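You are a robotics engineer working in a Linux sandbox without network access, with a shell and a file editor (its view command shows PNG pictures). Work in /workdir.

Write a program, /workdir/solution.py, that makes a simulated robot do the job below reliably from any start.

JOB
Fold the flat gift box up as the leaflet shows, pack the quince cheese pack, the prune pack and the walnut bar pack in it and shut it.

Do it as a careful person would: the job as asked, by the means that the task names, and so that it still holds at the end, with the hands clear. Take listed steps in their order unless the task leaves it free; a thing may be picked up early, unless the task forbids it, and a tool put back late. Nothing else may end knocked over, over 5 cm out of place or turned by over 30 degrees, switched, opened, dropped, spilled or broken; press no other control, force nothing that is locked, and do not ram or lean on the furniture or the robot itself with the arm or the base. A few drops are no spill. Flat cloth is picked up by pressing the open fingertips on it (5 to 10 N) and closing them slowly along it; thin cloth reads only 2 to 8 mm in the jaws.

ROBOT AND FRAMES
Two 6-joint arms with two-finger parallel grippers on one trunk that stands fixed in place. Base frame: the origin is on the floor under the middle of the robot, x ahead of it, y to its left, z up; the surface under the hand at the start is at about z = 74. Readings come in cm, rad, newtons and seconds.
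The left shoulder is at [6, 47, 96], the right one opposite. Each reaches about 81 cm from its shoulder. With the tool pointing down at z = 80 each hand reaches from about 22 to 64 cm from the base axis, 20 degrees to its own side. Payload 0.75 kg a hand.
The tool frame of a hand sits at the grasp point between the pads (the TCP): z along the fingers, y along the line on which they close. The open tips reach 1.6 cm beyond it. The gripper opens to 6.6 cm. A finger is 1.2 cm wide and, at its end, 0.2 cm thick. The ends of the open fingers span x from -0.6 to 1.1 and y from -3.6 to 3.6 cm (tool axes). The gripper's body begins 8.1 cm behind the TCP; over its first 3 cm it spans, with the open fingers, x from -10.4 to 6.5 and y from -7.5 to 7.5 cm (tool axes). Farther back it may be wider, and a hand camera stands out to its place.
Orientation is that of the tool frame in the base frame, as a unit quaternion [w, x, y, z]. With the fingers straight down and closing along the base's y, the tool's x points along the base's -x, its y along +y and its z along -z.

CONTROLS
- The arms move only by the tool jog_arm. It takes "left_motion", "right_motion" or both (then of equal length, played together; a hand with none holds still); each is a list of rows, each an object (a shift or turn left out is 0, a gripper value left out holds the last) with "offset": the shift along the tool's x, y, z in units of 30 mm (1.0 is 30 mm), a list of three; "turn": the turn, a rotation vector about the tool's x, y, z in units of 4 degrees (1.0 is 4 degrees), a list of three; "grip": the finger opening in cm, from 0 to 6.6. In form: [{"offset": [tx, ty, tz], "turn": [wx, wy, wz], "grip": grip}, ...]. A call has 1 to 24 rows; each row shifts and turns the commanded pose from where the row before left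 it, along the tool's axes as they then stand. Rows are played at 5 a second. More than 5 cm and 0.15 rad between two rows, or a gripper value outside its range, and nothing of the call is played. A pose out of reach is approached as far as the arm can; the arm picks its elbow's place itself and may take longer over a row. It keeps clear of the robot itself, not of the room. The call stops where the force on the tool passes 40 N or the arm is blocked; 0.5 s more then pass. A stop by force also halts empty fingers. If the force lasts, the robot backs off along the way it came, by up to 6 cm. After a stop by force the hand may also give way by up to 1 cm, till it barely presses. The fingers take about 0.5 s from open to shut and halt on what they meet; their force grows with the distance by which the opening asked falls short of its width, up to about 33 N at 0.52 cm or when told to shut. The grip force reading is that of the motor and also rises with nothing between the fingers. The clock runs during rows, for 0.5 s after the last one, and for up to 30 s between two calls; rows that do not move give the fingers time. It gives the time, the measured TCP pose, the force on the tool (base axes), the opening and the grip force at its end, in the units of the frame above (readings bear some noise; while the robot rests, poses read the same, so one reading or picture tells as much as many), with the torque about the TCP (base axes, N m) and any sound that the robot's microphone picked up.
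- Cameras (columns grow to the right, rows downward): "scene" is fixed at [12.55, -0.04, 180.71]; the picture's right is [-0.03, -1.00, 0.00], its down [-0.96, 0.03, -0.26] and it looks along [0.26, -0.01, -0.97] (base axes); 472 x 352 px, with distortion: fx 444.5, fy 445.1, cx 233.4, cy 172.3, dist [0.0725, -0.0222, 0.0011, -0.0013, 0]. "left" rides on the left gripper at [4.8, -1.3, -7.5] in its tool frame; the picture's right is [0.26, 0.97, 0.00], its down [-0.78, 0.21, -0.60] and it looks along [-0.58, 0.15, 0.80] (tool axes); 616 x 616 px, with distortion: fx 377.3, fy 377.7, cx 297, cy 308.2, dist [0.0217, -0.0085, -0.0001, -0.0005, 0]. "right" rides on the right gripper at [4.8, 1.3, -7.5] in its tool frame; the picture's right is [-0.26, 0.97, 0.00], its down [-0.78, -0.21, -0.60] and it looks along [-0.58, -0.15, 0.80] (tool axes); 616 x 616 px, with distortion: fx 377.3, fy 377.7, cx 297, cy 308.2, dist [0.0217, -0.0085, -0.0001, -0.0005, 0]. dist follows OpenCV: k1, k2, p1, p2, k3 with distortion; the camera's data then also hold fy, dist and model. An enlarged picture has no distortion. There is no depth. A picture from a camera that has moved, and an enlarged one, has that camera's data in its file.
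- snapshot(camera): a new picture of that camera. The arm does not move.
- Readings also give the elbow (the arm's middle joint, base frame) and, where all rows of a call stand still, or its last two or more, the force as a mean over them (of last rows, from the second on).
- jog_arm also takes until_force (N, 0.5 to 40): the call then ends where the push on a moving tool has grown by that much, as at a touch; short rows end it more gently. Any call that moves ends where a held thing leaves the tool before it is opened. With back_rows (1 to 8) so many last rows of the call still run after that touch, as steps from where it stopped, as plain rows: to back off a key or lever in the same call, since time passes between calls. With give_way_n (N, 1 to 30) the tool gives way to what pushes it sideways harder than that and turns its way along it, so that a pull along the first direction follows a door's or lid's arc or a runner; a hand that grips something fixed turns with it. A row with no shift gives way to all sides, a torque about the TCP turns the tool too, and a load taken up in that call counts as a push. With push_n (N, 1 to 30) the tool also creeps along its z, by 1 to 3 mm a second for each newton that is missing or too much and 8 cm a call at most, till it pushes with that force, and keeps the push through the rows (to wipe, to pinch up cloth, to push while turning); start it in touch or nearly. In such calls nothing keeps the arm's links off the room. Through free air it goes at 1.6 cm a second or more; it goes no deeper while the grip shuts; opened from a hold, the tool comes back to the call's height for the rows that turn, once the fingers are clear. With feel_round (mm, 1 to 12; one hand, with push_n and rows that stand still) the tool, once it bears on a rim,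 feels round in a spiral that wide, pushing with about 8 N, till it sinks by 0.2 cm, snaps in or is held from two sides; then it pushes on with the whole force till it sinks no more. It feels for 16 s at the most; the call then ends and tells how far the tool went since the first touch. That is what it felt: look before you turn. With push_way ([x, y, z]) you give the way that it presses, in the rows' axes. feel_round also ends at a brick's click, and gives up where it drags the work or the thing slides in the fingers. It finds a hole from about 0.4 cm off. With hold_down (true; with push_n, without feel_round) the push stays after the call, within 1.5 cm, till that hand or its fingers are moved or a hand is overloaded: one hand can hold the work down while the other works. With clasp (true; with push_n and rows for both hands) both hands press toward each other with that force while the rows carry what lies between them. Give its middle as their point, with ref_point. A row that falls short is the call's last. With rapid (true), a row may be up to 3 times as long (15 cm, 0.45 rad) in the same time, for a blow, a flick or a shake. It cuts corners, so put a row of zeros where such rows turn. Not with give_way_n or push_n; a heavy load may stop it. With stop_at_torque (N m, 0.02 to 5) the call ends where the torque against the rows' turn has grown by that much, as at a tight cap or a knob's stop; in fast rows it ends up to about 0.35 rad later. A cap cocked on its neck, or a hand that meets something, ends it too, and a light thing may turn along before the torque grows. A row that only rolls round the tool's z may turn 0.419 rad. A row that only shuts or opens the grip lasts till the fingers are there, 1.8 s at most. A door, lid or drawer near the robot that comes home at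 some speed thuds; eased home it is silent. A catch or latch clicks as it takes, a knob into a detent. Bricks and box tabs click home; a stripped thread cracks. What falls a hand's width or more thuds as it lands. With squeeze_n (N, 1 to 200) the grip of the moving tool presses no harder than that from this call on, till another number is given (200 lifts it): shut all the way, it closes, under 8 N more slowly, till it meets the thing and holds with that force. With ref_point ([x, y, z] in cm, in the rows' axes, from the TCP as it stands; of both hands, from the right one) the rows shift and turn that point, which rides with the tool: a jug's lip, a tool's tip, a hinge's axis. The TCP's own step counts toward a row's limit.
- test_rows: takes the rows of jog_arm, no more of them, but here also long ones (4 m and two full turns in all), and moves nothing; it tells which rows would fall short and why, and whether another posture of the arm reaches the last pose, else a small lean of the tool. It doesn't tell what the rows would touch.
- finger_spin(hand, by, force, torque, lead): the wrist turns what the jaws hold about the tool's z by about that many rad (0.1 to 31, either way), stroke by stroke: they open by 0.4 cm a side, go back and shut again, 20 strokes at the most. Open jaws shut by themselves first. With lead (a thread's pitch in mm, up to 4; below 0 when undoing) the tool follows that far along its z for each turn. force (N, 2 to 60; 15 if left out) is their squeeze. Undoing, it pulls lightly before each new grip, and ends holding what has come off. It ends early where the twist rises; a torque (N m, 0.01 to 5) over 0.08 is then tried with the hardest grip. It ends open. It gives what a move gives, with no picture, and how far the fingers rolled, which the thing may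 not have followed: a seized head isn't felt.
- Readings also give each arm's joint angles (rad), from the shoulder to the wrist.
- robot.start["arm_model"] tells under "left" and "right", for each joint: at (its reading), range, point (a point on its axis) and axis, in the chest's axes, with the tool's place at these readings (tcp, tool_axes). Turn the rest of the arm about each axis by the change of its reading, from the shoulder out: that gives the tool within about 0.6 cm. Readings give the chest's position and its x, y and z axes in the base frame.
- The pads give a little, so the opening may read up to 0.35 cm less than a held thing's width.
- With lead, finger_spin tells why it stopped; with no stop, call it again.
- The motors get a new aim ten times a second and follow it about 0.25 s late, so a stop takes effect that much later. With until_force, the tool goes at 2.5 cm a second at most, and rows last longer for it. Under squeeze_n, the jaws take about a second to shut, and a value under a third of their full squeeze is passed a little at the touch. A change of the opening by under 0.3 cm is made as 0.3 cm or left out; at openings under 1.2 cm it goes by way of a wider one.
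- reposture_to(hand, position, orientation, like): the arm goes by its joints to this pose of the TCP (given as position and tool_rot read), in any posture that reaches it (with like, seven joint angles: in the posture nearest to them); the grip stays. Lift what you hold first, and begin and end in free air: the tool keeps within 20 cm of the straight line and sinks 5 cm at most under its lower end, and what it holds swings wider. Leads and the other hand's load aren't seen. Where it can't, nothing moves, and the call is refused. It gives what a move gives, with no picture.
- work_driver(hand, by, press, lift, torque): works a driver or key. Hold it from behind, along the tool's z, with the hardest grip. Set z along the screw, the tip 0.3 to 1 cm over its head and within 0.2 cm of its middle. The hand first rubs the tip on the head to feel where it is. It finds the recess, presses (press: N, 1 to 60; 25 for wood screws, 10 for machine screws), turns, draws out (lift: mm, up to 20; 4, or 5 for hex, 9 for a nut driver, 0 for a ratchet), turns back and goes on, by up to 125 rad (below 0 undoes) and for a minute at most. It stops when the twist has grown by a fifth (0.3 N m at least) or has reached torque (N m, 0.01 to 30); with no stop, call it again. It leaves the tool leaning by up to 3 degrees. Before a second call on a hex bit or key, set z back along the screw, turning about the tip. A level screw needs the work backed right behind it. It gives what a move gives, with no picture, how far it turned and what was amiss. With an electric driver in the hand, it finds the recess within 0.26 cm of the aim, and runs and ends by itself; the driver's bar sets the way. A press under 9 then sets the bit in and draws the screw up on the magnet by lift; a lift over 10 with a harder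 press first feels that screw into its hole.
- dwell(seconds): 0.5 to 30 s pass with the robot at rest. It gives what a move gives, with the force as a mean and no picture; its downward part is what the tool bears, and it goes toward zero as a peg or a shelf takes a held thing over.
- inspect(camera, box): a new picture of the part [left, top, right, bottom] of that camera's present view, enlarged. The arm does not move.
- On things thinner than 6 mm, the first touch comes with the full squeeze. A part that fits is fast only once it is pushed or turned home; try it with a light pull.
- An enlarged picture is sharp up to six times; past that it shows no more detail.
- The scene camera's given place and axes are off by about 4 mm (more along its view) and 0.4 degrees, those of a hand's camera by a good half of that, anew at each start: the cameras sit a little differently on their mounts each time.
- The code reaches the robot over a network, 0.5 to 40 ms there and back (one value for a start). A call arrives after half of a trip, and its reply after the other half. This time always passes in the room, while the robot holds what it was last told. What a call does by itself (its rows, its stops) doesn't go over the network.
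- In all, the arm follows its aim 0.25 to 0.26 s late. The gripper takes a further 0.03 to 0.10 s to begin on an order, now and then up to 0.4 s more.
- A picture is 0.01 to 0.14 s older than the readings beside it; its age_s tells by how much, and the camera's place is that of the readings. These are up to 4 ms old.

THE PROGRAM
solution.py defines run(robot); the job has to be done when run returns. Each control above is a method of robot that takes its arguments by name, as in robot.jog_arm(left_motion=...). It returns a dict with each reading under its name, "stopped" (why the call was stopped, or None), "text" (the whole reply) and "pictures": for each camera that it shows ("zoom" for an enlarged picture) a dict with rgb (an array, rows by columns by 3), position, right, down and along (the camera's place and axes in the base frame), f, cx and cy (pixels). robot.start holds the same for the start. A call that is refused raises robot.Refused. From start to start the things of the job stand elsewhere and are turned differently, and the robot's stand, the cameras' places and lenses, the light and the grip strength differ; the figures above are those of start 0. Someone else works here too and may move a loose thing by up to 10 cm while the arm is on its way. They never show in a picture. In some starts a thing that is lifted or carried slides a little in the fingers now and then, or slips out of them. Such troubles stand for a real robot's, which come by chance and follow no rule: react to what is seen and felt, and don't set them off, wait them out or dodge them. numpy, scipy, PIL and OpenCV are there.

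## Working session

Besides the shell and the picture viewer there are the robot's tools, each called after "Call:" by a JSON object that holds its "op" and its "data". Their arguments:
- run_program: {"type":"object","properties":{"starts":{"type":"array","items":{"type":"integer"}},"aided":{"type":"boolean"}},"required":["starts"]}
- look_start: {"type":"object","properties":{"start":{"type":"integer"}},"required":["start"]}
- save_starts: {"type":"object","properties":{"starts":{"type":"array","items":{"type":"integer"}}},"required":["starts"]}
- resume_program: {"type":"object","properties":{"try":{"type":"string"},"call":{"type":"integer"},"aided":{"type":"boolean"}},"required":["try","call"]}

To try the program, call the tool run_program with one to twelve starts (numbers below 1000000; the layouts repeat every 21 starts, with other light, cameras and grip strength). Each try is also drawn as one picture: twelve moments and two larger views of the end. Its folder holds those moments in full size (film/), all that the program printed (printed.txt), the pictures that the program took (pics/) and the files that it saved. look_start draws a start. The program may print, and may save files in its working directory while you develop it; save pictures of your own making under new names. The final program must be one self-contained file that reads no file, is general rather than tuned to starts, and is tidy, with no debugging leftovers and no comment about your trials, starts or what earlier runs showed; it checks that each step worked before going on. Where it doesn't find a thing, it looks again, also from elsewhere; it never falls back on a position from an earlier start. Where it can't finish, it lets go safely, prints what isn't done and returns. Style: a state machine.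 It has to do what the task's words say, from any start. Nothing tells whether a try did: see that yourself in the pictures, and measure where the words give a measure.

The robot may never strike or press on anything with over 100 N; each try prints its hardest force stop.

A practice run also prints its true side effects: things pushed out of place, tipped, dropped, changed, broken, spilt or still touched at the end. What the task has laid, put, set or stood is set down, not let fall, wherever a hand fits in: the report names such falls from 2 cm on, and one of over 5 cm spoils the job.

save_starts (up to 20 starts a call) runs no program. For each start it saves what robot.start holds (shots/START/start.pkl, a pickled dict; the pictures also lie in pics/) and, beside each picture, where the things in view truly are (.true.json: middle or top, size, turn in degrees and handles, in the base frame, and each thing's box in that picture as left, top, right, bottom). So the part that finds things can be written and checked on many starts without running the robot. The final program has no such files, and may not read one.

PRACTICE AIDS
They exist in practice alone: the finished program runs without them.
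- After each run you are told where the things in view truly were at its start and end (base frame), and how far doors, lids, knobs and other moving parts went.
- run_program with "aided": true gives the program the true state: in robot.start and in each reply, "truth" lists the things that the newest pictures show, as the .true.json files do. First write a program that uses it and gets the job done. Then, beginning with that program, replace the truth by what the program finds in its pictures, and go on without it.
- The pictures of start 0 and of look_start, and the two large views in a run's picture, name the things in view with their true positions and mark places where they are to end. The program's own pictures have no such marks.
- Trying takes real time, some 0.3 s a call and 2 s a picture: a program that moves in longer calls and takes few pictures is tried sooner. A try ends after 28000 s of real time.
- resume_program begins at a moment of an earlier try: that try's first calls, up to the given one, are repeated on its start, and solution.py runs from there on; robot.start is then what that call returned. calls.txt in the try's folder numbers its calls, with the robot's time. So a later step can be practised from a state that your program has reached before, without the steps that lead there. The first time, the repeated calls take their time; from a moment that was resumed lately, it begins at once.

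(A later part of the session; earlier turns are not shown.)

```bash
cd /workdir/dev; ls; wc -l base.py kin.py model.py see.py plan.py arms.py job.py task.py; cat task.py
```

```text
arms.py
base.py
cmpcalls.py
dbg.py
e1.py
e2.py
e3.py
e4.py
e5.py
ends
fuzz.py
job.py
kin.py
l
mk
mkfinal
model.py
off.py
old
plan.py
pretidy
prs
replay.py
s
see.py
task.py
tt
v
x.py
    82 base.py
    51 kin.py
   137 model.py
   441 see.py
   164 plan.py
   208 arms.py
  1109 job.py
   241 task.py
  2433 total
# ---------------------------------------------------------------- the state machine

SIDES, WINGS = ('far', 'near'), ('far_wing', 'near_wing')
EARS = ('far_fe', 'far_be', 'near_fe', 'near_be')
RESTS = [(30, 40, 102), (24, 45, 104), (28, 20, 110), (20, 22, 104), (18, 45, 110)]


class Task(Folder, Packer):
    """The states: each does a step, checks it and names the next state; a step that fails raises Setback."""

    def orient(self):
        """Rests each arm where it hides least of the table, and finds the blank, the leaflet and the table's edge."""
        view = View(self.robot.start['pictures']['scene'], 'scene')
        work = np.array([[x, y, TABLE + 2] for x in range(23, 54, 2) for y in range(-44, 38, 2)])

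        def hidden(h, rest):
            view.screens = silhouette(h, ik(h, np.array(rest, float), DOWN), 6.6)
            return round(view.screened(work).mean(), 2)

        for h in HANDS:
            self.rests[h] = min([(x, y * SIDE[h], z) for x, y, z in RESTS], key=functools.partial(hidden, h))
            self.reposture(h)
        self.find(range(-90, 91, 2))
        self.room.foot, score = find_leaflet(self.whole)
        self.room.top, edge = find_table(self.whole)
        self.room.near_edge = max(edge, PLATE_EDGE)
        log('   room', self.rests, f1(self.room.foot, 0), round(float(score), 2), edge)
        if score < 0.4:
            raise Setback('the leaflet is not in sight')
        self.look(self.overhead(self.corners()))
        return 'calibrate'

    def calibrate(self):
        """Looks at the blank from several postures of each arm, which tells how their readings err."""
        shift = (self.est.box().p - [34, 5, 0]) * [1, 1, 0]
        for h, s in SIDE.items():
            for p, z, yaw in (([33, 4 + 8 * s, 93], [0, -0.2 * s, -1], -70), ([34, 4 + 6 * s, 88], [0.3, -0.7 * s, -1], 20),
                              ([36, 4 + 3 * s, 90], [-0.2, -0.5 * s, -1], -170)):
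                aims = [Aim(p + t * shift, tool(z, rot(UP, s * yaw) @ Y), 6.6) for t in (1, 0.75, 0.5, 0.25, 0)]
                if self.visit(h, aims, enough=2.0):
                    self.look(h)
            self.travel(h, self.home(h))
        self.survey()
        return 'clear'

    def clear(self):
        """Moves aside the packs that lie where the box is to be folded."""
        for name in PACKS:
            self.locate(name)
        for name in sorted(PACKS, key=lambda name: self.packs[name].p[1]):
            if self.packs[name].corners()[:, 1].max() > CLEAR_Y:
                spot = self.parking(name)
                self.move_pack(name, lambda: spot)
        self.withdraw()
        return 'sides'

    def next_fold(self, names):
        """Of the folds not yet done, the one for which the box stands best."""
        handy = 'near' if self.est.box().p[0] > 37 else 'far'
        undone = [name for name in names if name not in self.done]
        return min(undone, key=lambda name: not name.startswith(handy), default=None)

    def accept(self, name, least):
        """Counts a fold as done if it was seen to keep at least this angle."""
        if self.angle(name) < least:
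            raise Setback(f'the fold "{name}" has sprung back')
        self.done.add(name)

    def sides(self):
        name = self.next_fold(SIDES)
        if name is None:
            return 'ears'
        self.fold_side(name)
        self.accept(name, 76)
        return 'sides'

    def ears(self):
        name = self.next_fold(EARS)
        if name is None:
            return 'front_up'
        self.fold_ear(name)
        self.accept(name, 65)
        return 'ears'

    def front_up(self):
        if self.angle('front') < 25:
            self.raise_front()
        if self.angle('front') < 25:
            raise Setback('the front wall has sprung back')
        return 'front_top'

    def front_top(self):
        self.crease_top()
        return 'front_roll'

    def front_roll(self):
        if not self.clicks:
            self.roll_front()
        if not self.clicks:
            self.survey(front=(21, 90))
        if self.clicks or self.angle('front') > 84:
            self.est.expect(2, front=90, far=89, near=89, far_fe=90, near_fe=90, top=79, inner=101)
            self.seat_tabs()
            self.survey()
        if not self.clicks or self.angle('front') < 85:
            self.clicks = 0
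            self.est.expect(4, top=52, inner=60)
            raise Setback('the tabs have not clicked')
        self.done.add('front')
        self.room.least_y = -6.0
        return 'back_up'

    def back_up(self):
        if self.tries % 2:
            for name in ('far_be', 'near_be'):
                self.fold_ear(name)
        self.raise_back()
        self.accept('back', 24)
        return 'wings_in'

    def wings_in(self):
        for name in WINGS:
            if self.angle(name) < 40:
                self.fold_wing(name)
                if self.angle(name) < 40:
                    raise Setback('a wing has sprung back')
                return 'wings_in'
        return 'flap_in'

    def flap_in(self):
        if self.angle('flap') < 50:
            self.fold_flap()
        self.accept('flap', 50)
        return 'wings_upright'

    def wings_upright(self):
        name = self.next_fold(WINGS)
        if name is None:
            return 'lid_up'
        self.crease_wing(name)
        self.accept(name, 82)
        return 'wings_upright'

    def lid_up(self):
        self.stand_lid()
        self.accept('back', 28)
        self.seat_tabs()
        return 'pack'

    def pack(self):
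        name = next((name for name in PACKS if name not in self.done), None)
        if name is None:
            return 'shut_lid'
        self.locate(name)
        self.move_pack(name, lambda: self.berth(name))
        if not self.packed(name):
            raise Setback(f'the {name} pack does not lie flat in the box')
        self.done.add(name)
        return 'pack'

    def shut_lid(self):
        self.survey()
        self.lower_lid()
        self.tuck_flap()
        if not self.flush():
            raise Setback('the lid does not lie flush')
        return 'finished'

    def unsure(self, state):
        """The folds that a failed step may have left at any angle, with the angles between which to seek them."""
        name = self.next_fold({'sides': SIDES, 'ears': EARS, 'wings_in': WINGS, 'wings_upright': WINGS}.get(state, ()))
        if state == 'ears' and name:
            return {PANELS[name][0]: (66, 102), name: (-48, 102)}
        if state == 'sides' and name:
            return side_ranges(name)
        if state == 'wings_in':
            return {name: (0, 90) for name in WINGS}
        if name:
            return {name: (0, 105)}
        return {'front_up': {'front': (0, 90)},
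                'front_top': {'front': (0, 90), 'top': (0, 60)},
                'front_roll': {'front': (21, 90)},
                'back_up': {'back': (0, 60), 'lid': (-6, 30)},
                'flap_in': {'back': (0, 60), 'flap': (0, 90)},
                'lid_up': {'back': (0, 70), 'lid': (-6, 45)},
                'shut_lid': {'back': (30, 90), 'lid': (6, 92)}}.get(state, {})

    def free(self, h):
        """Takes a hand off whatever it touches; a pack that it carries is set down first."""
        a = Aim(*self.pose(h), self.opening(h))
        if self.carrying and h == 'right' and a.grip > 1.5:
            self.carrying = False
            a = a.moved(UP * (self.floor(a.p[:2]) + TIP + 0.4 - a.p[2]))
            self.go({h: [a]}, step=1)
        if h in self.holding:
            self.go({h: [self.holding[h]]})
            self.let_go(h)
        elif a.p[2] < TABLE + 6 or box_gap(self.balls(h), self.est.box()) < 4:
            a = a.moved(0, min(6.6, a.grip + 1.5 * (a.grip > 0.05)))
            back = a.backed(5)
            self.go({h: [a, a, back.moved(UP * max(0, 2 + a.p[2] - back.p[2]))]}, squeeze_n=200)

    def let_everything_go(self):
        for h in sorted(HANDS, key=lambda h: h in self.holding):
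            for _ in range(2):
                try:
                    self.free(h)
                    break
                except Setback:
                    self.holding.pop(h, None)
        self.carrying, self.est.tilt = False, 0.0

    def recover(self, state):
        """Clears the hands after a setback and looks how the box has been left."""
        self.let_everything_go()
        if state != 'orient':
            self.withdraw()
            for h in HANDS:
                self.reposture(h)
            self.est.loosen(0.7, 2)
            self.survey(**self.unsure(state))

    def work(self, state='orient'):
        setbacks, troubled = 0, False
        while state != 'finished':
            try:
                if troubled:
                    self.recover(state)
                self.mark(state)
                state, troubled, self.tries = getattr(self, state)(), False, 0
            except (Setback, ArithmeticError, ValueError) as setback:
                if not isinstance(setback, Setback): log(__import__('traceback').format_exc()[-900:])
                log('SETBACK', state, self.n, setback)
                setbacks, troubled, self.tries = setbacks + 1, True, self.tries + 1
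                if self.tries > 6 or setbacks > 24:
                    self.let_everything_go()
                    with contextlib.suppress(Setback):
                        self.withdraw()
                    print(f'Not done: the step "{state}" and all after it, since {setback}.')
                    return
        print('The box is folded, packed and shut.')
```

```bash
cd /workdir/dev; cat base.py kin.py model.py plan.py arms.py
```

```text
import contextlib
import copy
import functools
import itertools
import math
import re

import cv2
import numpy as np
from scipy.optimize import least_squares
from scipy.spatial.transform import Rotation


# ---------------------------------------------------------------- geometry

X, Y, UP = np.eye(3)
TABLE = 74.0


def unit(v):
    v = np.asarray(v, float)
    return v / np.linalg.norm(v)


def tand(degrees):
    return math.tan(math.radians(degrees))


def polar(degrees):
    return math.cos(math.radians(degrees)), math.sin(math.radians(degrees))


def Rx(a):
    c, s = math.cos(a), math.sin(a)
    return np.array([[1, 0, 0], [0, c, -s], [0, s, c]])


def Ry(a):
    c, s = math.cos(a), math.sin(a)
    return np.array([[c, 0, s], [0, 1, 0], [-s, 0, c]])


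def Rz(a):
    c, s = math.cos(a), math.sin(a)
    return np.array([[c, -s, 0], [s, c, 0], [0, 0, 1]])


def rotv(v):
    """The matrix of a rotation vector."""
    return Rotation.from_rotvec(np.asarray(v, float)).as_matrix()


def logR(R):
    """The rotation vector of a matrix."""
    return Rotation.from_matrix(R).as_rotvec()


def rot(axis, degrees):
    return rotv(unit(axis) * math.radians(degrees))


def from_quaternion(q):
    return Rotation.from_quat(np.roll(q, -1)).as_matrix()


def to_quaternion(R):
    return np.roll(Rotation.from_matrix(R).as_quat(), 1).tolist()


def tool(z, y):
    """The tool frame whose fingers point along z and close as nearly as they can along y."""
    z, y = unit(z), np.asarray(y, float)
    y = unit(y - z * (y @ z))
    return np.column_stack([np.cross(y, z), y, z])


def inside(polygon, x, y):
    """Which of the points lie in a polygon."""
    ax, ay = np.asarray(polygon).T[:, :, None]
    bx, by = np.roll(ax, -1, 0), np.roll(ay, -1, 0)
    crossings = ((ay > y) != (by > y)) & (x < (bx - ax) * (y - ay) / (by - ay + 1e-12) + ax)
    return crossings.sum(0) % 2 == 1
# ---------------------------------------------------------------- the arms' kinematics

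UPPER, UPPER_BEND, FORE, WRIST = 30.594, 0.1974, 30.0, 19.97
LIMITS = np.array([[-3.054, 3.054], [-1.815, 1.2217], [0.035, 3.106], [-3.054, 3.054], [-1.832, 2.199], [-3.054, 3.054]])
SHOULDER = np.array([6.0, -47.0, 96.0])
MIRROR = {'left': np.diag([1.0, -1.0, 1.0]), 'right': np.eye(3)}
FLANGE = np.array([[0.0, 0, 1], [0, 1, 0], [-1, 0, 0]])


def fk(h, q, full=False):
    """The pose of hand h at joint angles q; with `full`, also each joint's axis and a point on it."""
    M, base = MIRROR[h], Rz(q[0])
    elbow = SHOULDER + base @ Ry(q[1] + UPPER_BEND) @ [0, 0, UPPER]
    fore = base @ Ry(q[1] + q[2] - math.pi / 2)
    wrist = elbow + fore[:, 0] * FORE
    rolled = fore @ Rx(q[3])
    pitched = rolled @ Ry(q[4])
    R = pitched @ Rx(q[5]) @ FLANGE
    pose = M @ (wrist + R[:, 2] * WRIST), M @ R @ M
    if not full:
        return pose
    axes = np.array([base[:, 2], base[:, 1], base[:, 1], fore[:, 0], rolled[:, 1], pitched[:, 0]])
    return *pose, M[1, 1] * axes @ M, np.array([SHOULDER, SHOULDER, elbow, wrist, wrist, wrist]) @ M


def postures(h, p, R):
    """For one pose or an array of them: the joint angles, the elbow's place, and how far the pose is beyond reach."""
    M = MIRROR[h]
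    w = (p - R[..., 2] * WRIST) @ M - SHOULDER
    span = np.linalg.norm(w, axis=-1)
    bend = np.arccos(np.clip((span ** 2 - UPPER ** 2 - FORE ** 2) / (2 * UPPER * FORE), -1, 1))
    swing = np.arctan2(w[..., 1], w[..., 0])
    upper = np.arccos(w[..., 2] / span) - np.arctan2(FORE * np.sin(bend), UPPER + FORE * np.cos(bend))
    turns = np.stack([swing, upper + bend - math.pi / 2], -1).reshape(-1, 2)
    fore = Rotation.from_euler('ZY', turns).as_matrix().reshape(R.shape)
    W = fore.swapaxes(-1, -2) @ M @ R @ M @ FLANGE.T
    q = np.stack([swing, upper - UPPER_BEND, bend + UPPER_BEND, np.arctan2(W[..., 1, 0], -W[..., 2, 0]),
                  np.arccos(np.clip(W[..., 0, 0], -1, 1)), np.arctan2(W[..., 0, 1], W[..., 0, 2])], -1)
    return q, (SHOULDER + w - fore[..., 0] * FORE) @ M, np.maximum(span - UPPER - FORE, 0)


def ik(h, p, R, near=None):
    """The joint angles for a pose, of its two wrist postures the nearer one; None beyond reach."""
    q, _, beyond = postures(h, p, R)
    if beyond > 0:
        return None
    if near is None:
        return q
    both = np.array([q, q * [1, 1, 1, 1, -1, 1] + [0, 0, 0, math.pi, 0, math.pi]])
    both[:, 3::2] = near[3::2] + (both[:, 3::2] - near[3::2] + math.pi) % (2 * math.pi) - math.pi
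    return both[np.abs(both - near).sum(1).argmin()]
# ---------------------------------------------------------------- the box and the packs

def mirrored(outline):
    return [(-x, y) for x, y in reversed(outline)]


def symmetric(half):
    return half + mirrored(half)


CARD, SHUT_SIZE = 0.3, (17.6, 18.6, 5.3)
SIDE_WALL = [(8.65, -8.83), (13.72, -8.83), (13.72, 8.83), (8.65, 8.83)]
FRONT_EAR = [(8.97, -14.72), (12.5, -14.72), (13.5, -12.73), (13.5, -8.83), (8.97, -8.83)]
BACK_EAR = [(8.97, 8.83), (13.5, 8.83), (13.5, 12.55), (12.5, 14.52), (8.97, 14.52)]
INNER_WALL = [(3.0, -19.72), (3.2, -20.04), (6.25, -20.04), (6.45, -19.72), (8.03, -19.72), (8.33, -14.93)]
WING = [(8.25, 14.8), (9.05, 14.97), (9.85, 15.5), (10.65, 16.45), (11.5, 17.8), (12.4, 19.45), (12.4, 28.95), (8.25, 30.55)]
SLOT = [(2.9, -8.22), (6.55, -8.22), (6.55, -8.69), (2.9, -8.69)]

# Each panel's parent, a point of its crease, the crease's axis, and its outline, anticlockwise in the flat blank.
# The blank's x leads away from the robot and its y toward the lid; "fe" and "be" are the front and back ears.
PANELS = {
    'base': (None, None, None, symmetric([(8.65, -9.16), (8.65, 9.16)])),
    'far': ('base', (8.65, 0), (0, -1), SIDE_WALL),
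    'near': ('base', (-8.65, 0), (0, 1), mirrored(SIDE_WALL)),
    'far_fe': ('far', (0, -8.83), (-1, 0), FRONT_EAR),
    'near_fe': ('near', (0, -8.83), (-1, 0), mirrored(FRONT_EAR)),
    'far_be': ('far', (0, 8.83), (1, 0), BACK_EAR),
    'near_be': ('near', (0, 8.83), (1, 0), mirrored(BACK_EAR)),
    'front': ('base', (0, -9.16), (-1, 0), symmetric([(8.72, -14.26), (8.72, -9.16)])),
    'top': ('front', (0, -14.26), (-1, 0), symmetric([(8.35, -14.93), (8.35, -14.26)])),
    'inner': ('top', (0, -14.93), (-1, 0), symmetric(INNER_WALL)),
    'back': ('base', (0, 9.16), (1, 0), symmetric([(8.62, 9.16), (8.62, 14.26)])),
    'lid': ('back', (0, 14.26), (1, 0), symmetric([(8.22, 14.26), (8.22, 31.3)])),
    'far_wing': ('lid', (8.25, 0), (0, -1), WING),
    'near_wing': ('lid', (-8.25, 0), (0, 1), mirrored(WING)),
    'flap': ('lid', (0, 31.3), (1, 0), symmetric([(7.68, 31.3), (6.5, 35.5)])),
}
HINGES = list(PANELS)[1:]
OUTLINES = [outline for *_, outline in PANELS.values()]
FRONT_FOOT = np.array([0, -9.31, -CARD / 2])


def lineage(name):
    """A panel and all those that it hangs on."""
    return [name] + lineage(PANELS[name][0]) if name else []


# The numbers of the panels that each fold moves.
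BEYOND = {hinge: [k for k, name in enumerate(PANELS) if hinge in lineage(name)] for hinge in HINGES}


def panel_frames(angles):
    """Each panel's (R, t) from the flat blank (z = 0 in mid card) to the box's frame; "tilt" tips the box on its front foot."""
    tipped = Rx(math.radians(angles.get('tilt', 0.0)))
    frames = {'base': (tipped, FRONT_FOOT - tipped @ FRONT_FOOT)}
    for name in HINGES:
        parent, point, axis, _ = PANELS[name]
        angle, crease = math.radians(angles.get(name, 0.0)), np.array([*point, 0.0])
        fold = Rx(angle * axis[0]) if axis[0] else Ry(angle * axis[1])
        R, t = frames[parent]
        frames[name] = R @ fold, t + R @ (crease - fold @ crease)
    return frames


def rim_samples(spacing=0.45):
    """Points along the panels' edges: their panel, place and outward normal, and the panel beyond them (-1: none)."""
    rows = []
    for k, loop in [(0, SLOT), (0, mirrored(SLOT)), *enumerate(OUTLINES)]:
        for a, b in zip(np.array(loop), np.roll(loop, -1, 0)):
            length = np.linalg.norm(b - a)
            normal, count = np.array([b[1] - a[1], a[0] - b[0]]) / length, max(1, int(length / spacing))
            if length > 0.6:
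                rows += [(k, *(a + (b - a) * (i + 0.5) / count), *normal) for i in range(count)]
    rows = np.array(rows)
    k, points, normals = rows[:, 0].astype(int), rows[:, 1:3], rows[:, 3:5]
    neighbour = np.full(len(k), -1)
    for j, outline in enumerate(OUTLINES):
        neighbour[inside(outline, *(points + normals * 0.06).T) & (k != j)] = j
    neighbour[(k == 0) & (np.abs(points) < [7, 9]).all(1)] = -1
    return k, points, normals, neighbour


RIM = rim_samples()


class Box:
    """The box at a place on the table, with the angles of its folds in degrees."""

    def __init__(self, x, y, yaw, angles):
        self.p, self.yaw, self.R, self.angles = np.array([x, y, TABLE + CARD / 2]), yaw, Rz(yaw), angles

    def bent(self, folds):
        return Box(*self.p[:2], self.yaw, {**self.angles, **dict(folds)})

    def frames(self):
        """The turns and the shifts that take the panels from the flat blank to the base frame."""
        frames = panel_frames(self.angles).values()
        return np.array([self.R @ R for R, _ in frames]), np.array([self.p + self.R @ t for _, t in frames])

    def outlines(self):
        return [t + np.array(outline) @ R[:, :2].T for R, t, outline in zip(*self.frames(), OUTLINES)]

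    def point(self, name, x, y):
        R, t = panel_frames(self.angles)[name]
        return self.p + self.R @ (R @ [x, y, 0] + t)


PACKS = {'quince': (7.0, 4.5, 2.2), 'prune': (8.5, 4.8, 2.2), 'walnut': (8.0, 4.0, 2.0)}
LABEL_SHARE = (0.815, 0.635)
CUBE = np.array(list(itertools.product((-0.5, 0.5), (-0.5, 0.5), (0, 1))))


class Pack:
    """A pack whose size is its length, its width and its height as it lies."""

    def __init__(self, name, x, y, yaw, floor, size=None):
        self.name, self.p, self.yaw = name, np.array([x, y, floor], float), yaw
        self.size = np.array(PACKS[name] if size is None else size)

    def corners(self, margin=0.0):
        return self.p + (CUBE * (self.size + [2 * margin, 2 * margin, 0])) @ Rz(self.yaw).T

    def balls(self):
        spots = np.array([[u, v, 0.5] for u in (-0.33, 0, 0.33) for v in (-0.22, 0.22)]) * self.size
        return np.column_stack([self.p + spots @ Rz(self.yaw).T, np.full(6, 2.0)])

    def covers(self, P, margin=0.0):
        return (np.abs((P - self.p) @ Rz(self.yaw))[:, :2] < self.size[:2] / 2 + margin).all(1)

    def claim(self):
        """Points of the pack and of the places where fingers come down beside it."""
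        body = np.array([[u, v, 0] for u in np.linspace(-0.5, 0.5, 7) for v in (-0.5, 0, 0.5)]) * self.size
        fingers = [[u, s * (self.size[1] / 2 + v), 0] for u in (-1.5, 1.5) for v in (1.0, 2.0) for s in (1, -1)]
        return self.p + np.vstack([body, fingers]) @ Rz(self.yaw).T

    def crowds(self, other, margin):
        return self.covers(other.claim(), margin).any() or other.covers(self.claim(), margin).any()
# ---------------------------------------------------------------- room for the hands

HANDS = ('left', 'right')
OTHER = {'left': 'right', 'right': 'left'}
SIDE = {'left': 1, 'right': -1}
TIP = 1.6
PLATE_EDGE, PLATE_Z = 17.3, (84.0, 88.0)
HAND_BALLS = np.array([[0, -5.4, -9, 2.9], [0, -1.8, -9, 2.9], [0, 1.8, -9, 2.9], [0, 5.4, -9, 2.9], [5, 0, -8.3, 2.0],
                       [-8.3, 0, -11.3, 2.9], [-4, 0, -11.5, 2.2], [0, 0, -13, 3.0], [0, 0, -17, 3.3], [0, 0, -20, 3.7]])
FINGER_BALLS = np.array([[0, 0.25, 0.9, 0.6], [0, 0.55, -0.8, 1.15], [0, 1.0, -3.0, 1.8], [0, 1.5, -5.6, 2.4]])
FINGERS = 2 * len(FINGER_BALLS)
RADII = np.r_[FINGER_BALLS[:, 3], FINGER_BALLS[:, 3], HAND_BALLS[:, 3], 4.2, 4.2, [3.6] * 5]
PANEL_LOW = np.array([[*np.min(outline, 0), -CARD / 2] for outline in OUTLINES])
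PANEL_HIGH = np.array([[*np.max(outline, 0), CARD / 2] for outline in OUTLINES])
STAY = np.eye(3)[None], np.zeros((1, 3))


class Aim:
    """A pose of the TCP, the opening, and the force that the point `at` (tool axes) is to exert there."""

    def __init__(self, p, R, grip=None, force=(0, 0, 0), at=(0, 0, TIP)):
        self.p, self.R, self.grip = np.array(p, float), R, grip
        self.force, self.at, self.folds = np.array(force, float), np.array(at, float), {}

    def moved(self, shift, grip=None, force=(0, 0, 0)):
        return Aim(self.p + shift, self.R, self.grip if grip is None else grip, force, self.at)

    def backed(self, distance):
        return self.moved(-self.R[:, 2] * distance)

    def amid(self, folds):
        """Notes how the box is folded by the time of this aim; None if the box moves along with the hand."""
        self.folds = folds
        return self


def leaning(toward, angle):
    """The direction of fingers whose hand leans toward a level direction."""
    c, s = polar(angle)
    return -c * UP - s * unit(toward)


def finger_edges(grip, sides):
    """Points along the long edges of the tapering fingers, in tool axes."""
    u = np.arange(0, 6.5, 0.1)
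    return np.vstack([np.column_stack([a * (0.6 + 0.3 * u), s * (grip / 2 + t * (0.2 + 0.4 * u)), TIP - u])
                      for s in sides for a in (1, -1) for t in (0, 1)])


def hand_balls(grip):
    """Balls (x, y, z, radius) that cover the fingers and then the hand, in tool axes."""
    finger = FINGER_BALLS + [0, grip / 2, 0, 0]
    return np.vstack([finger, finger * [1, -1, 1, 1], HAND_BALLS])


def shanks(balls):
    """Of a hand's balls, those of the fingers without their tips."""
    return np.delete(balls[:FINGERS], [0, FINGERS // 2], 0)


def placed_balls(p, R, elbow, local):
    """The balls of the hand and then of the forearm, for one pose or an array of them."""
    wrist = (p - R[..., 2] * WRIST)[..., None, :]
    forearm = wrist + np.linspace(0.15, 1, 7)[:, None] * (elbow[..., None, :] - wrist)
    centres = np.concatenate([p[..., None, :] + local[..., :3] @ R.swapaxes(-1, -2), forearm], -2)
    return np.concatenate([centres, np.broadcast_to(RADII[:, None], (*centres.shape[:-1], 1))], -1)


def arm_balls(h, q, grip):
    p, R, _, joints = fk(h, q, True)
    return placed_balls(p, R, joints[2], hand_balls(grip))


def silhouette(h, q, grip):
    """Balls that cover the whole arm."""
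    shoulder, elbow = fk(h, q, True)[3][1:3]
    return np.vstack([arm_balls(h, q, grip)] + [[*(shoulder + t * (elbow - shoulder)), 4.5] for t in np.linspace(0, 1, 7)])


def gap(a, b):
    return np.min(np.linalg.norm(a[:, None, :3] - b[None, :, :3], axis=2) - a[:, None, 3] - b[None, :, 3])


def plate_gap(balls):
    """How far the balls stay from the plate that carries the arms."""
    out = np.maximum(balls[..., 0:3:2] - [PLATE_EDGE, PLATE_Z[1]], 0)
    out[..., 1] += np.maximum(PLATE_Z[0] - balls[..., 2], 0)
    return np.min(np.linalg.norm(out, axis=-1) - balls[..., 3], -1)


def box_gap(balls, box):
    """How far the balls stay from the panels, each taken as the rectangle round it."""
    Rs, ts = box.frames()
    local = np.einsum('pbi,pij->pbj', balls[None, :, :3] - ts[:, None], Rs)
    out = np.maximum(np.maximum(PANEL_LOW[:, None] - local, local - PANEL_HIGH[:, None]), 0)
    return np.min(np.linalg.norm(out, axis=2) - balls[:, 3])


class Room:
    """What stands round the work: the robot's own plate, the table and the leaflet."""

    def __init__(self):
        self.top, self.near_edge, self.foot, self.least_y = None, PLATE_EDGE, None, 2.0

    def from_leaflet(self, P):
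        """How far points lie along the leaflet's foot, and how far behind it."""
        a, b = self.foot
        along = unit(b - a)
        return (P[..., :2] - a) @ along, (P[..., :2] - a) @ [along[1], -along[0]]

    def leaflet_gap(self, balls):
        if self.foot is None:
            return np.inf
        (along, behind), height = self.from_leaflet(balls), balls[..., 2] - TABLE
        front = height * math.sin(LEAFLET_LEAN) - behind * math.cos(LEAFLET_LEAN)
        return np.min(np.max([front, -along, along - LEAFLET[0], height - LEAFLET[1]], 0) - balls[..., 3], -1)

    def gap(self, balls):
        """How far an arm's balls stay from everything; the fingers may touch the table."""
        table = np.min(balls[..., FINGERS:, 2] - balls[..., FINGERS:, 3], -1) - TABLE
        return np.minimum(np.minimum(plate_gap(balls) + 0.3, table), self.leaflet_gap(balls) - 0.3)

    def standing(self, corners):
        """How well a box with these corners stands: clear of the leaflet and the robot, with its base on the table."""
        points = np.concatenate([corners, 0 * corners[..., :1]], -1)
        inland = corners[..., :4, 0].min(-1) - self.near_edge
        return np.minimum(np.minimum(self.leaflet_gap(points), plate_gap(points)), inland + 2.5)

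    def on_table(self, points):
        i, j = np.clip(np.round((points[:, :2] - MAP_LOW) / CELL).astype(int), 0, np.array(MAP_SHAPE) - 1).T
        return self.top[i, j].all()

    def open_top(self):
        """The cells of the table's map that the leaflet cannot hide."""
        return self.top & (self.from_leaflet(map_points(TABLE))[1] < -1.5).reshape(MAP_SHAPE)

    def places(self):
        """Places (x, y, yaw) to which the box may be slid."""
        xs, ys = np.arange(30.0, 46), np.arange(self.least_y, 11, 2.0)
        return np.array(list(itertools.product(xs, ys, np.radians(range(-10, 11, 5)))))


def ease(q):
    """How far postures are from the ends of the arm's reach and of its joints, weighed like centimetres."""
    stretch = np.sqrt(UPPER ** 2 + FORE ** 2 + 2 * UPPER * FORE * np.cos(q[..., 2] - UPPER_BEND))
    joints = np.minimum(q - LIMITS[:, 0], LIMITS[:, 1] - q).min(-1)
    return np.min([59.6 - stretch, 12 * (joints - 0.08), 10 * (q[..., 4] - 0.25)], 0)


def moved_by(moves, points):
    """These points after each of the moves, which are a turn and a shift."""
    return np.asarray(points) @ moves[0].swapaxes(1, 2) + moves[1][:, None]


def swept(h, aims, room, box=None, moves=STAY):
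    """The least room that a hand has at these aims after each move of the work, and the balls that it fills after the first."""
    P, R = moved_by(moves, [a.p for a in aims]), moves[0][:, None] @ np.array([a.R for a in aims])
    q, elbows, beyond = postures(h, P, R)
    balls = placed_balls(P, R, elbows, np.array([hand_balls(6.6 if a.grip is None else a.grip) for a in aims]))
    least = np.minimum(ease(np.unwrap(q, axis=1)) - 3 * beyond, room.gap(balls)).min(1)
    for a, filled in zip(aims, balls[0]):
        if box is not None and a.folds is not None:
            least = np.minimum(least, box_gap(filled[FINGERS:], box.bent(a.folds)) + 1.2)
    return least, np.vstack(balls[0])
# ---------------------------------------------------------------- moving the arms

STIFF = np.array([80.0, 165.0, 130.0, 22.0, 35.0, 18.0])
SLACK = np.array([0.006, 0.012, 0.006, 0.006, 0.003, 0.007])
SAG = np.array([0, 0.042, 0.031, 0.03, 0.06, 0])
DOWN = tool(-UP, Y)


class Setback(Exception):
    """A step did not go as planned."""


def between(a, way, step=2.5, turn=5.5):
    """Aims in short steps from a through the way, each leg straight for its point `at`."""
    aims = []
    for b in way:
        w, start, end = logR(a.R.T @ b.R), a.p + a.R @ b.at, b.p + b.R @ b.at
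        n = math.ceil(max(1, np.linalg.norm(end - start) / step, math.degrees(np.linalg.norm(w)) / turn,
                          np.linalg.norm(b.force - a.force) / 6) - 1e-6)
        for t in np.arange(1, n + 1) / n:
            R = a.R @ rotv(w * t)
            grip = b.grip if None in (a.grip, b.grip) else a.grip + (b.grip - a.grip) * t
            aims.append(Aim(start + (end - start) * t - R @ b.at, R, grip, a.force + (b.force - a.force) * t, b.at))
        a = b
    return aims


def raised(h, a, height):
    """The posture of an aim lifted to this height, drawn toward the shoulder as far as reach demands."""
    q, inward = ik(h, a.p, a.R), unit((MIRROR[h] @ SHOULDER - a.p) * [1, 1, 0])
    for d in range(0, 20, 2):
        up = ik(h, a.p + UP * max(0, height - a.p[2]) + inward * d, a.R, q)
        if up is not None and ease(up) > 0.5:
            return up
    return q


class Arms:
    """Moves the soft arms to true poses: allows for their sag, friction and reading errors, and for wanted forces."""

    def __init__(self, robot):
        self.robot, self.last = robot, robot.start
        self.est, self.room, self.clicks, self.carrying = Estimate(), Room(), 0, False
        self.sent, self.aim, self.q, self.slack = {}, {}, {}, {}
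        self.rests = {h: (33, 36 * SIDE[h], 102) for h in HANDS}
        self.bias = {h: np.zeros(6) for h in HANDS}
        for h in HANDS:
            self.adopt(h)

    def call(self, control, **args):
        try:
            reply = getattr(self.robot, control)(**args)
        except self.robot.Refused as refusal:
            for h in HANDS:
                self.adopt(h, keep_command=True)
            raise Setback(str(refusal)) from None
        if 'left_position' in reply:
            self.last = reply
        self.clicks += str(reply.get('heard')).count('click')
        return reply

    def read(self, h):
        return np.array(self.last[h + '_position'], float), from_quaternion(self.last[h + '_tool_rot'])

    def read_joints(self, h):
        q = np.delete(np.array(self.last[h + '_joint angles'], float), 2)
        exact = ik(h, *self.read(h), q)
        return q if exact is None else exact

    def opening(self, h):
        return self.last[h + '_gripper_width']

    def posture(self, h):
        return self.read_joints(h) + self.est.x[OFFSET[h]]

    def pose(self, h):
        return fk(h, self.posture(h))

    def balls(self, h):
        return arm_balls(h, self.posture(h), self.opening(h))

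    def miss(self, h):
        """How far a hand's working point is from its aim."""
        (p, R), a = self.pose(h), self.aim[h]
        return p - a.p + (R - a.R) @ a.at

    def home(self, h):
        return Aim(self.rests[h], DOWN, 6.6)

    def adopt(self, h, keep_command=False):
        """Goes on from where a hand has got to."""
        self.q[h], self.aim[h], self.slack[h] = self.posture(h), Aim(*self.pose(h)), np.zeros(6)
        if not keep_command:
            self.sent[h] = self.read(h)

    def reposture(self, h):
        """Takes an arm to its rest by its joints."""
        a = self.home(h)
        self.call('reposture_to', hand=h, position=a.p.tolist(), orientation=to_quaternion(a.R))
        self.adopt(h)
        self.sent[h] = a.p, a.R

    def dwell(self, seconds):
        self.call('dwell', seconds=seconds)

    def command(self, h, a):
        """The pose to be sent so that the hand comes to the aim."""
        q = ik(h, a.p, a.R, self.q[h])
        if q is None or (q < LIMITS[:, 0]).any() or (q > LIMITS[:, 1]).any():
            raise Setback('a pose is out of reach')
        self.bias[h] *= math.exp(-np.abs(q - self.q[h]).max() / 0.6)
        self.slack[h] = np.clip(self.slack[h] + 3 * (q - self.q[h]), -SLACK, SLACK)
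        self.q[h] = q
        _, _, axes, joints = fk(h, q, True)
        torque = np.cross(axes, a.p + a.R @ a.at - joints) @ a.force / 100
        sag = SAG * (np.cross(axes, a.p - a.R[:, 2] * 10 - joints) @ [0, 0, -0.01])
        return fk(h, q - self.est.x[OFFSET[h]] + self.slack[h] + self.bias[h] - sag + torque / STIFF)

    def rows_for(self, aims):
        """Each hand's rows through its aims, the poses that they command, and the aim that each row serves."""
        rows, poses, serves = {h: [] for h in aims}, {h: [self.sent[h]] for h in aims}, []
        for i in range(max(map(len, aims.values()))):
            steps = {}
            for h, way in aims.items():
                a = way[min(i, len(way) - 1)]
                (p, R), (p2, R2) = poses[h][-1], self.command(h, a)
                steps[h] = p, R, p2 - p, logR(R.T @ R2), a.grip
            n = max(math.ceil(max(np.linalg.norm(d) / 4.5, np.linalg.norm(w) / 0.14, 1)) for _, _, d, w, _ in steps.values())
            serves += [i] * n
            for h, (p, R, d, w, grip) in steps.items():
                for j in range(1, n + 1):
                    row = {'offset': (poses[h][-1][1].T @ d / n / 3).tolist(), 'turn': (np.degrees(w) / n / 4).tolist()}
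                    rows[h].append(row if grip is None else dict(row, grip=float(grip)))
                    poses[h].append((p + d * j / n, R @ rotv(w * j / n)))
        return rows, poses, serves

    def play(self, aims, **options):
        """Sends the hands through their lists of aims; where only card slips from the fingers, they go on."""
        rows, poses, serves = self.rows_for(aims)
        self.aim.update({h: way[-1] for h, way in aims.items()})
        for k in range(0, len(serves), 24):
            reply = self.call('jog_arm', **{h + '_motion': rows[h][k:k + 24] for h in aims}, **options)
            why = reply['stopped'] or ' '.join(line for line in reply['text'].splitlines() if 'out of reach' in line)
            row = re.search(r'row (\d+)', why)
            played = min(k + (int(row[1]) if row else 24), len(serves))
            self.sent.update({h: poses[h][played] for h in aims})
            if not why:
                continue
            rest = {h: aims[h][min(serves[played - 1], len(aims[h]) - 1):] if h in aims else [self.aim[h]] for h in HANDS}
            for h in HANDS:
                self.adopt(h, keep_command=not reply['stopped'] and h + ' hand' not in why)
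            if 'left the tool' not in why or self.carrying:
                raise Setback(why)
            self.play(rest, **options)
            return

    def go(self, ways, step=2.5, turn=5.5, **options):
        """Moves the hands in straight lines through their aims."""
        self.play({h: between(self.aim[h], way, step, turn) for h, way in ways.items()}, **options)

    def settle(self, h, tolerance=0.15):
        """Corrects what the hand still misses of its aim, in free air."""
        for _ in range(2):
            if np.linalg.norm(self.miss(h)) < tolerance:
                return
            d = self.q[h] - self.posture(h)
            self.bias[h] += 0.6 * d
            self.slack[h] = np.clip(self.slack[h] + d * (np.abs(d) > 0.0015), -SLACK, SLACK)
            self.play({h: [self.aim[h]]})

    def route(self, h, stops, grip):
        """Aims along straight lines in joint space through these postures."""
        aims, a = [], self.q[h]
        for b in stops:
            n = int(np.max(np.abs(b - a) / [0.055, 0.055, 0.07, 0.12, 0.12, 0.135])) + 1
            aims += [Aim(*fk(h, a + (b - a) * (i + 1) / n), grip) for i in range(n)]
            a = b
        return aims

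    def crowding(self, h, aims, grip):
        """By how much a route has less room than is wanted, which is less near its ends."""
        other, box, q, rooms = self.balls(OTHER[h]), self.est.box(), self.q[h], []
        for a in aims:
            q = ik(h, a.p, a.R, q)
            balls = arm_balls(h, q, grip)
            height = balls[:FINGERS, 2].min() - TABLE
            rooms.append(min(2.0, self.room.gap(balls), gap(balls, other), box_gap(balls, box), height - 3))
        k = np.arange(len(rooms))
        wanted = np.minimum(2.0, np.minimum(rooms[0] + 0.3 * k, rooms[-1] + 0.3 * k[::-1]))
        return max(0, np.max(wanted - rooms) - 0.3)

    def travel(self, h, goal):
        """Takes a hand through free air to an aim, by the first of several ways that has room, or else by the best."""
        end = ik(h, goal.p, goal.R)
        if end is None:
            raise Setback('a pose is out of reach')
        here, home, ways = Aim(*fk(h, self.q[h])), ik(h, self.home(h).p, DOWN), [[end]]
        for height in (86, 92, 100):
            a, b = raised(h, here, height), raised(h, goal, height)
            ways += [[a, end], [b, end], [a, b, end], [a, np.r_[home[:5], a[5]], np.r_[home[:5], b[5]], b, end]]
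        routes = []
        for stops in ways:
            aims = self.route(h, stops, goal.grip)
            lack = self.crowding(h, [here] + aims, self.opening(h) if goal.grip is None else goal.grip)
            routes.append((len(aims) + 100 * lack, aims))
            if not lack:
                break
        self.play({h: min(routes, key=lambda route: route[0])[1][:-1] + [goal]})
```

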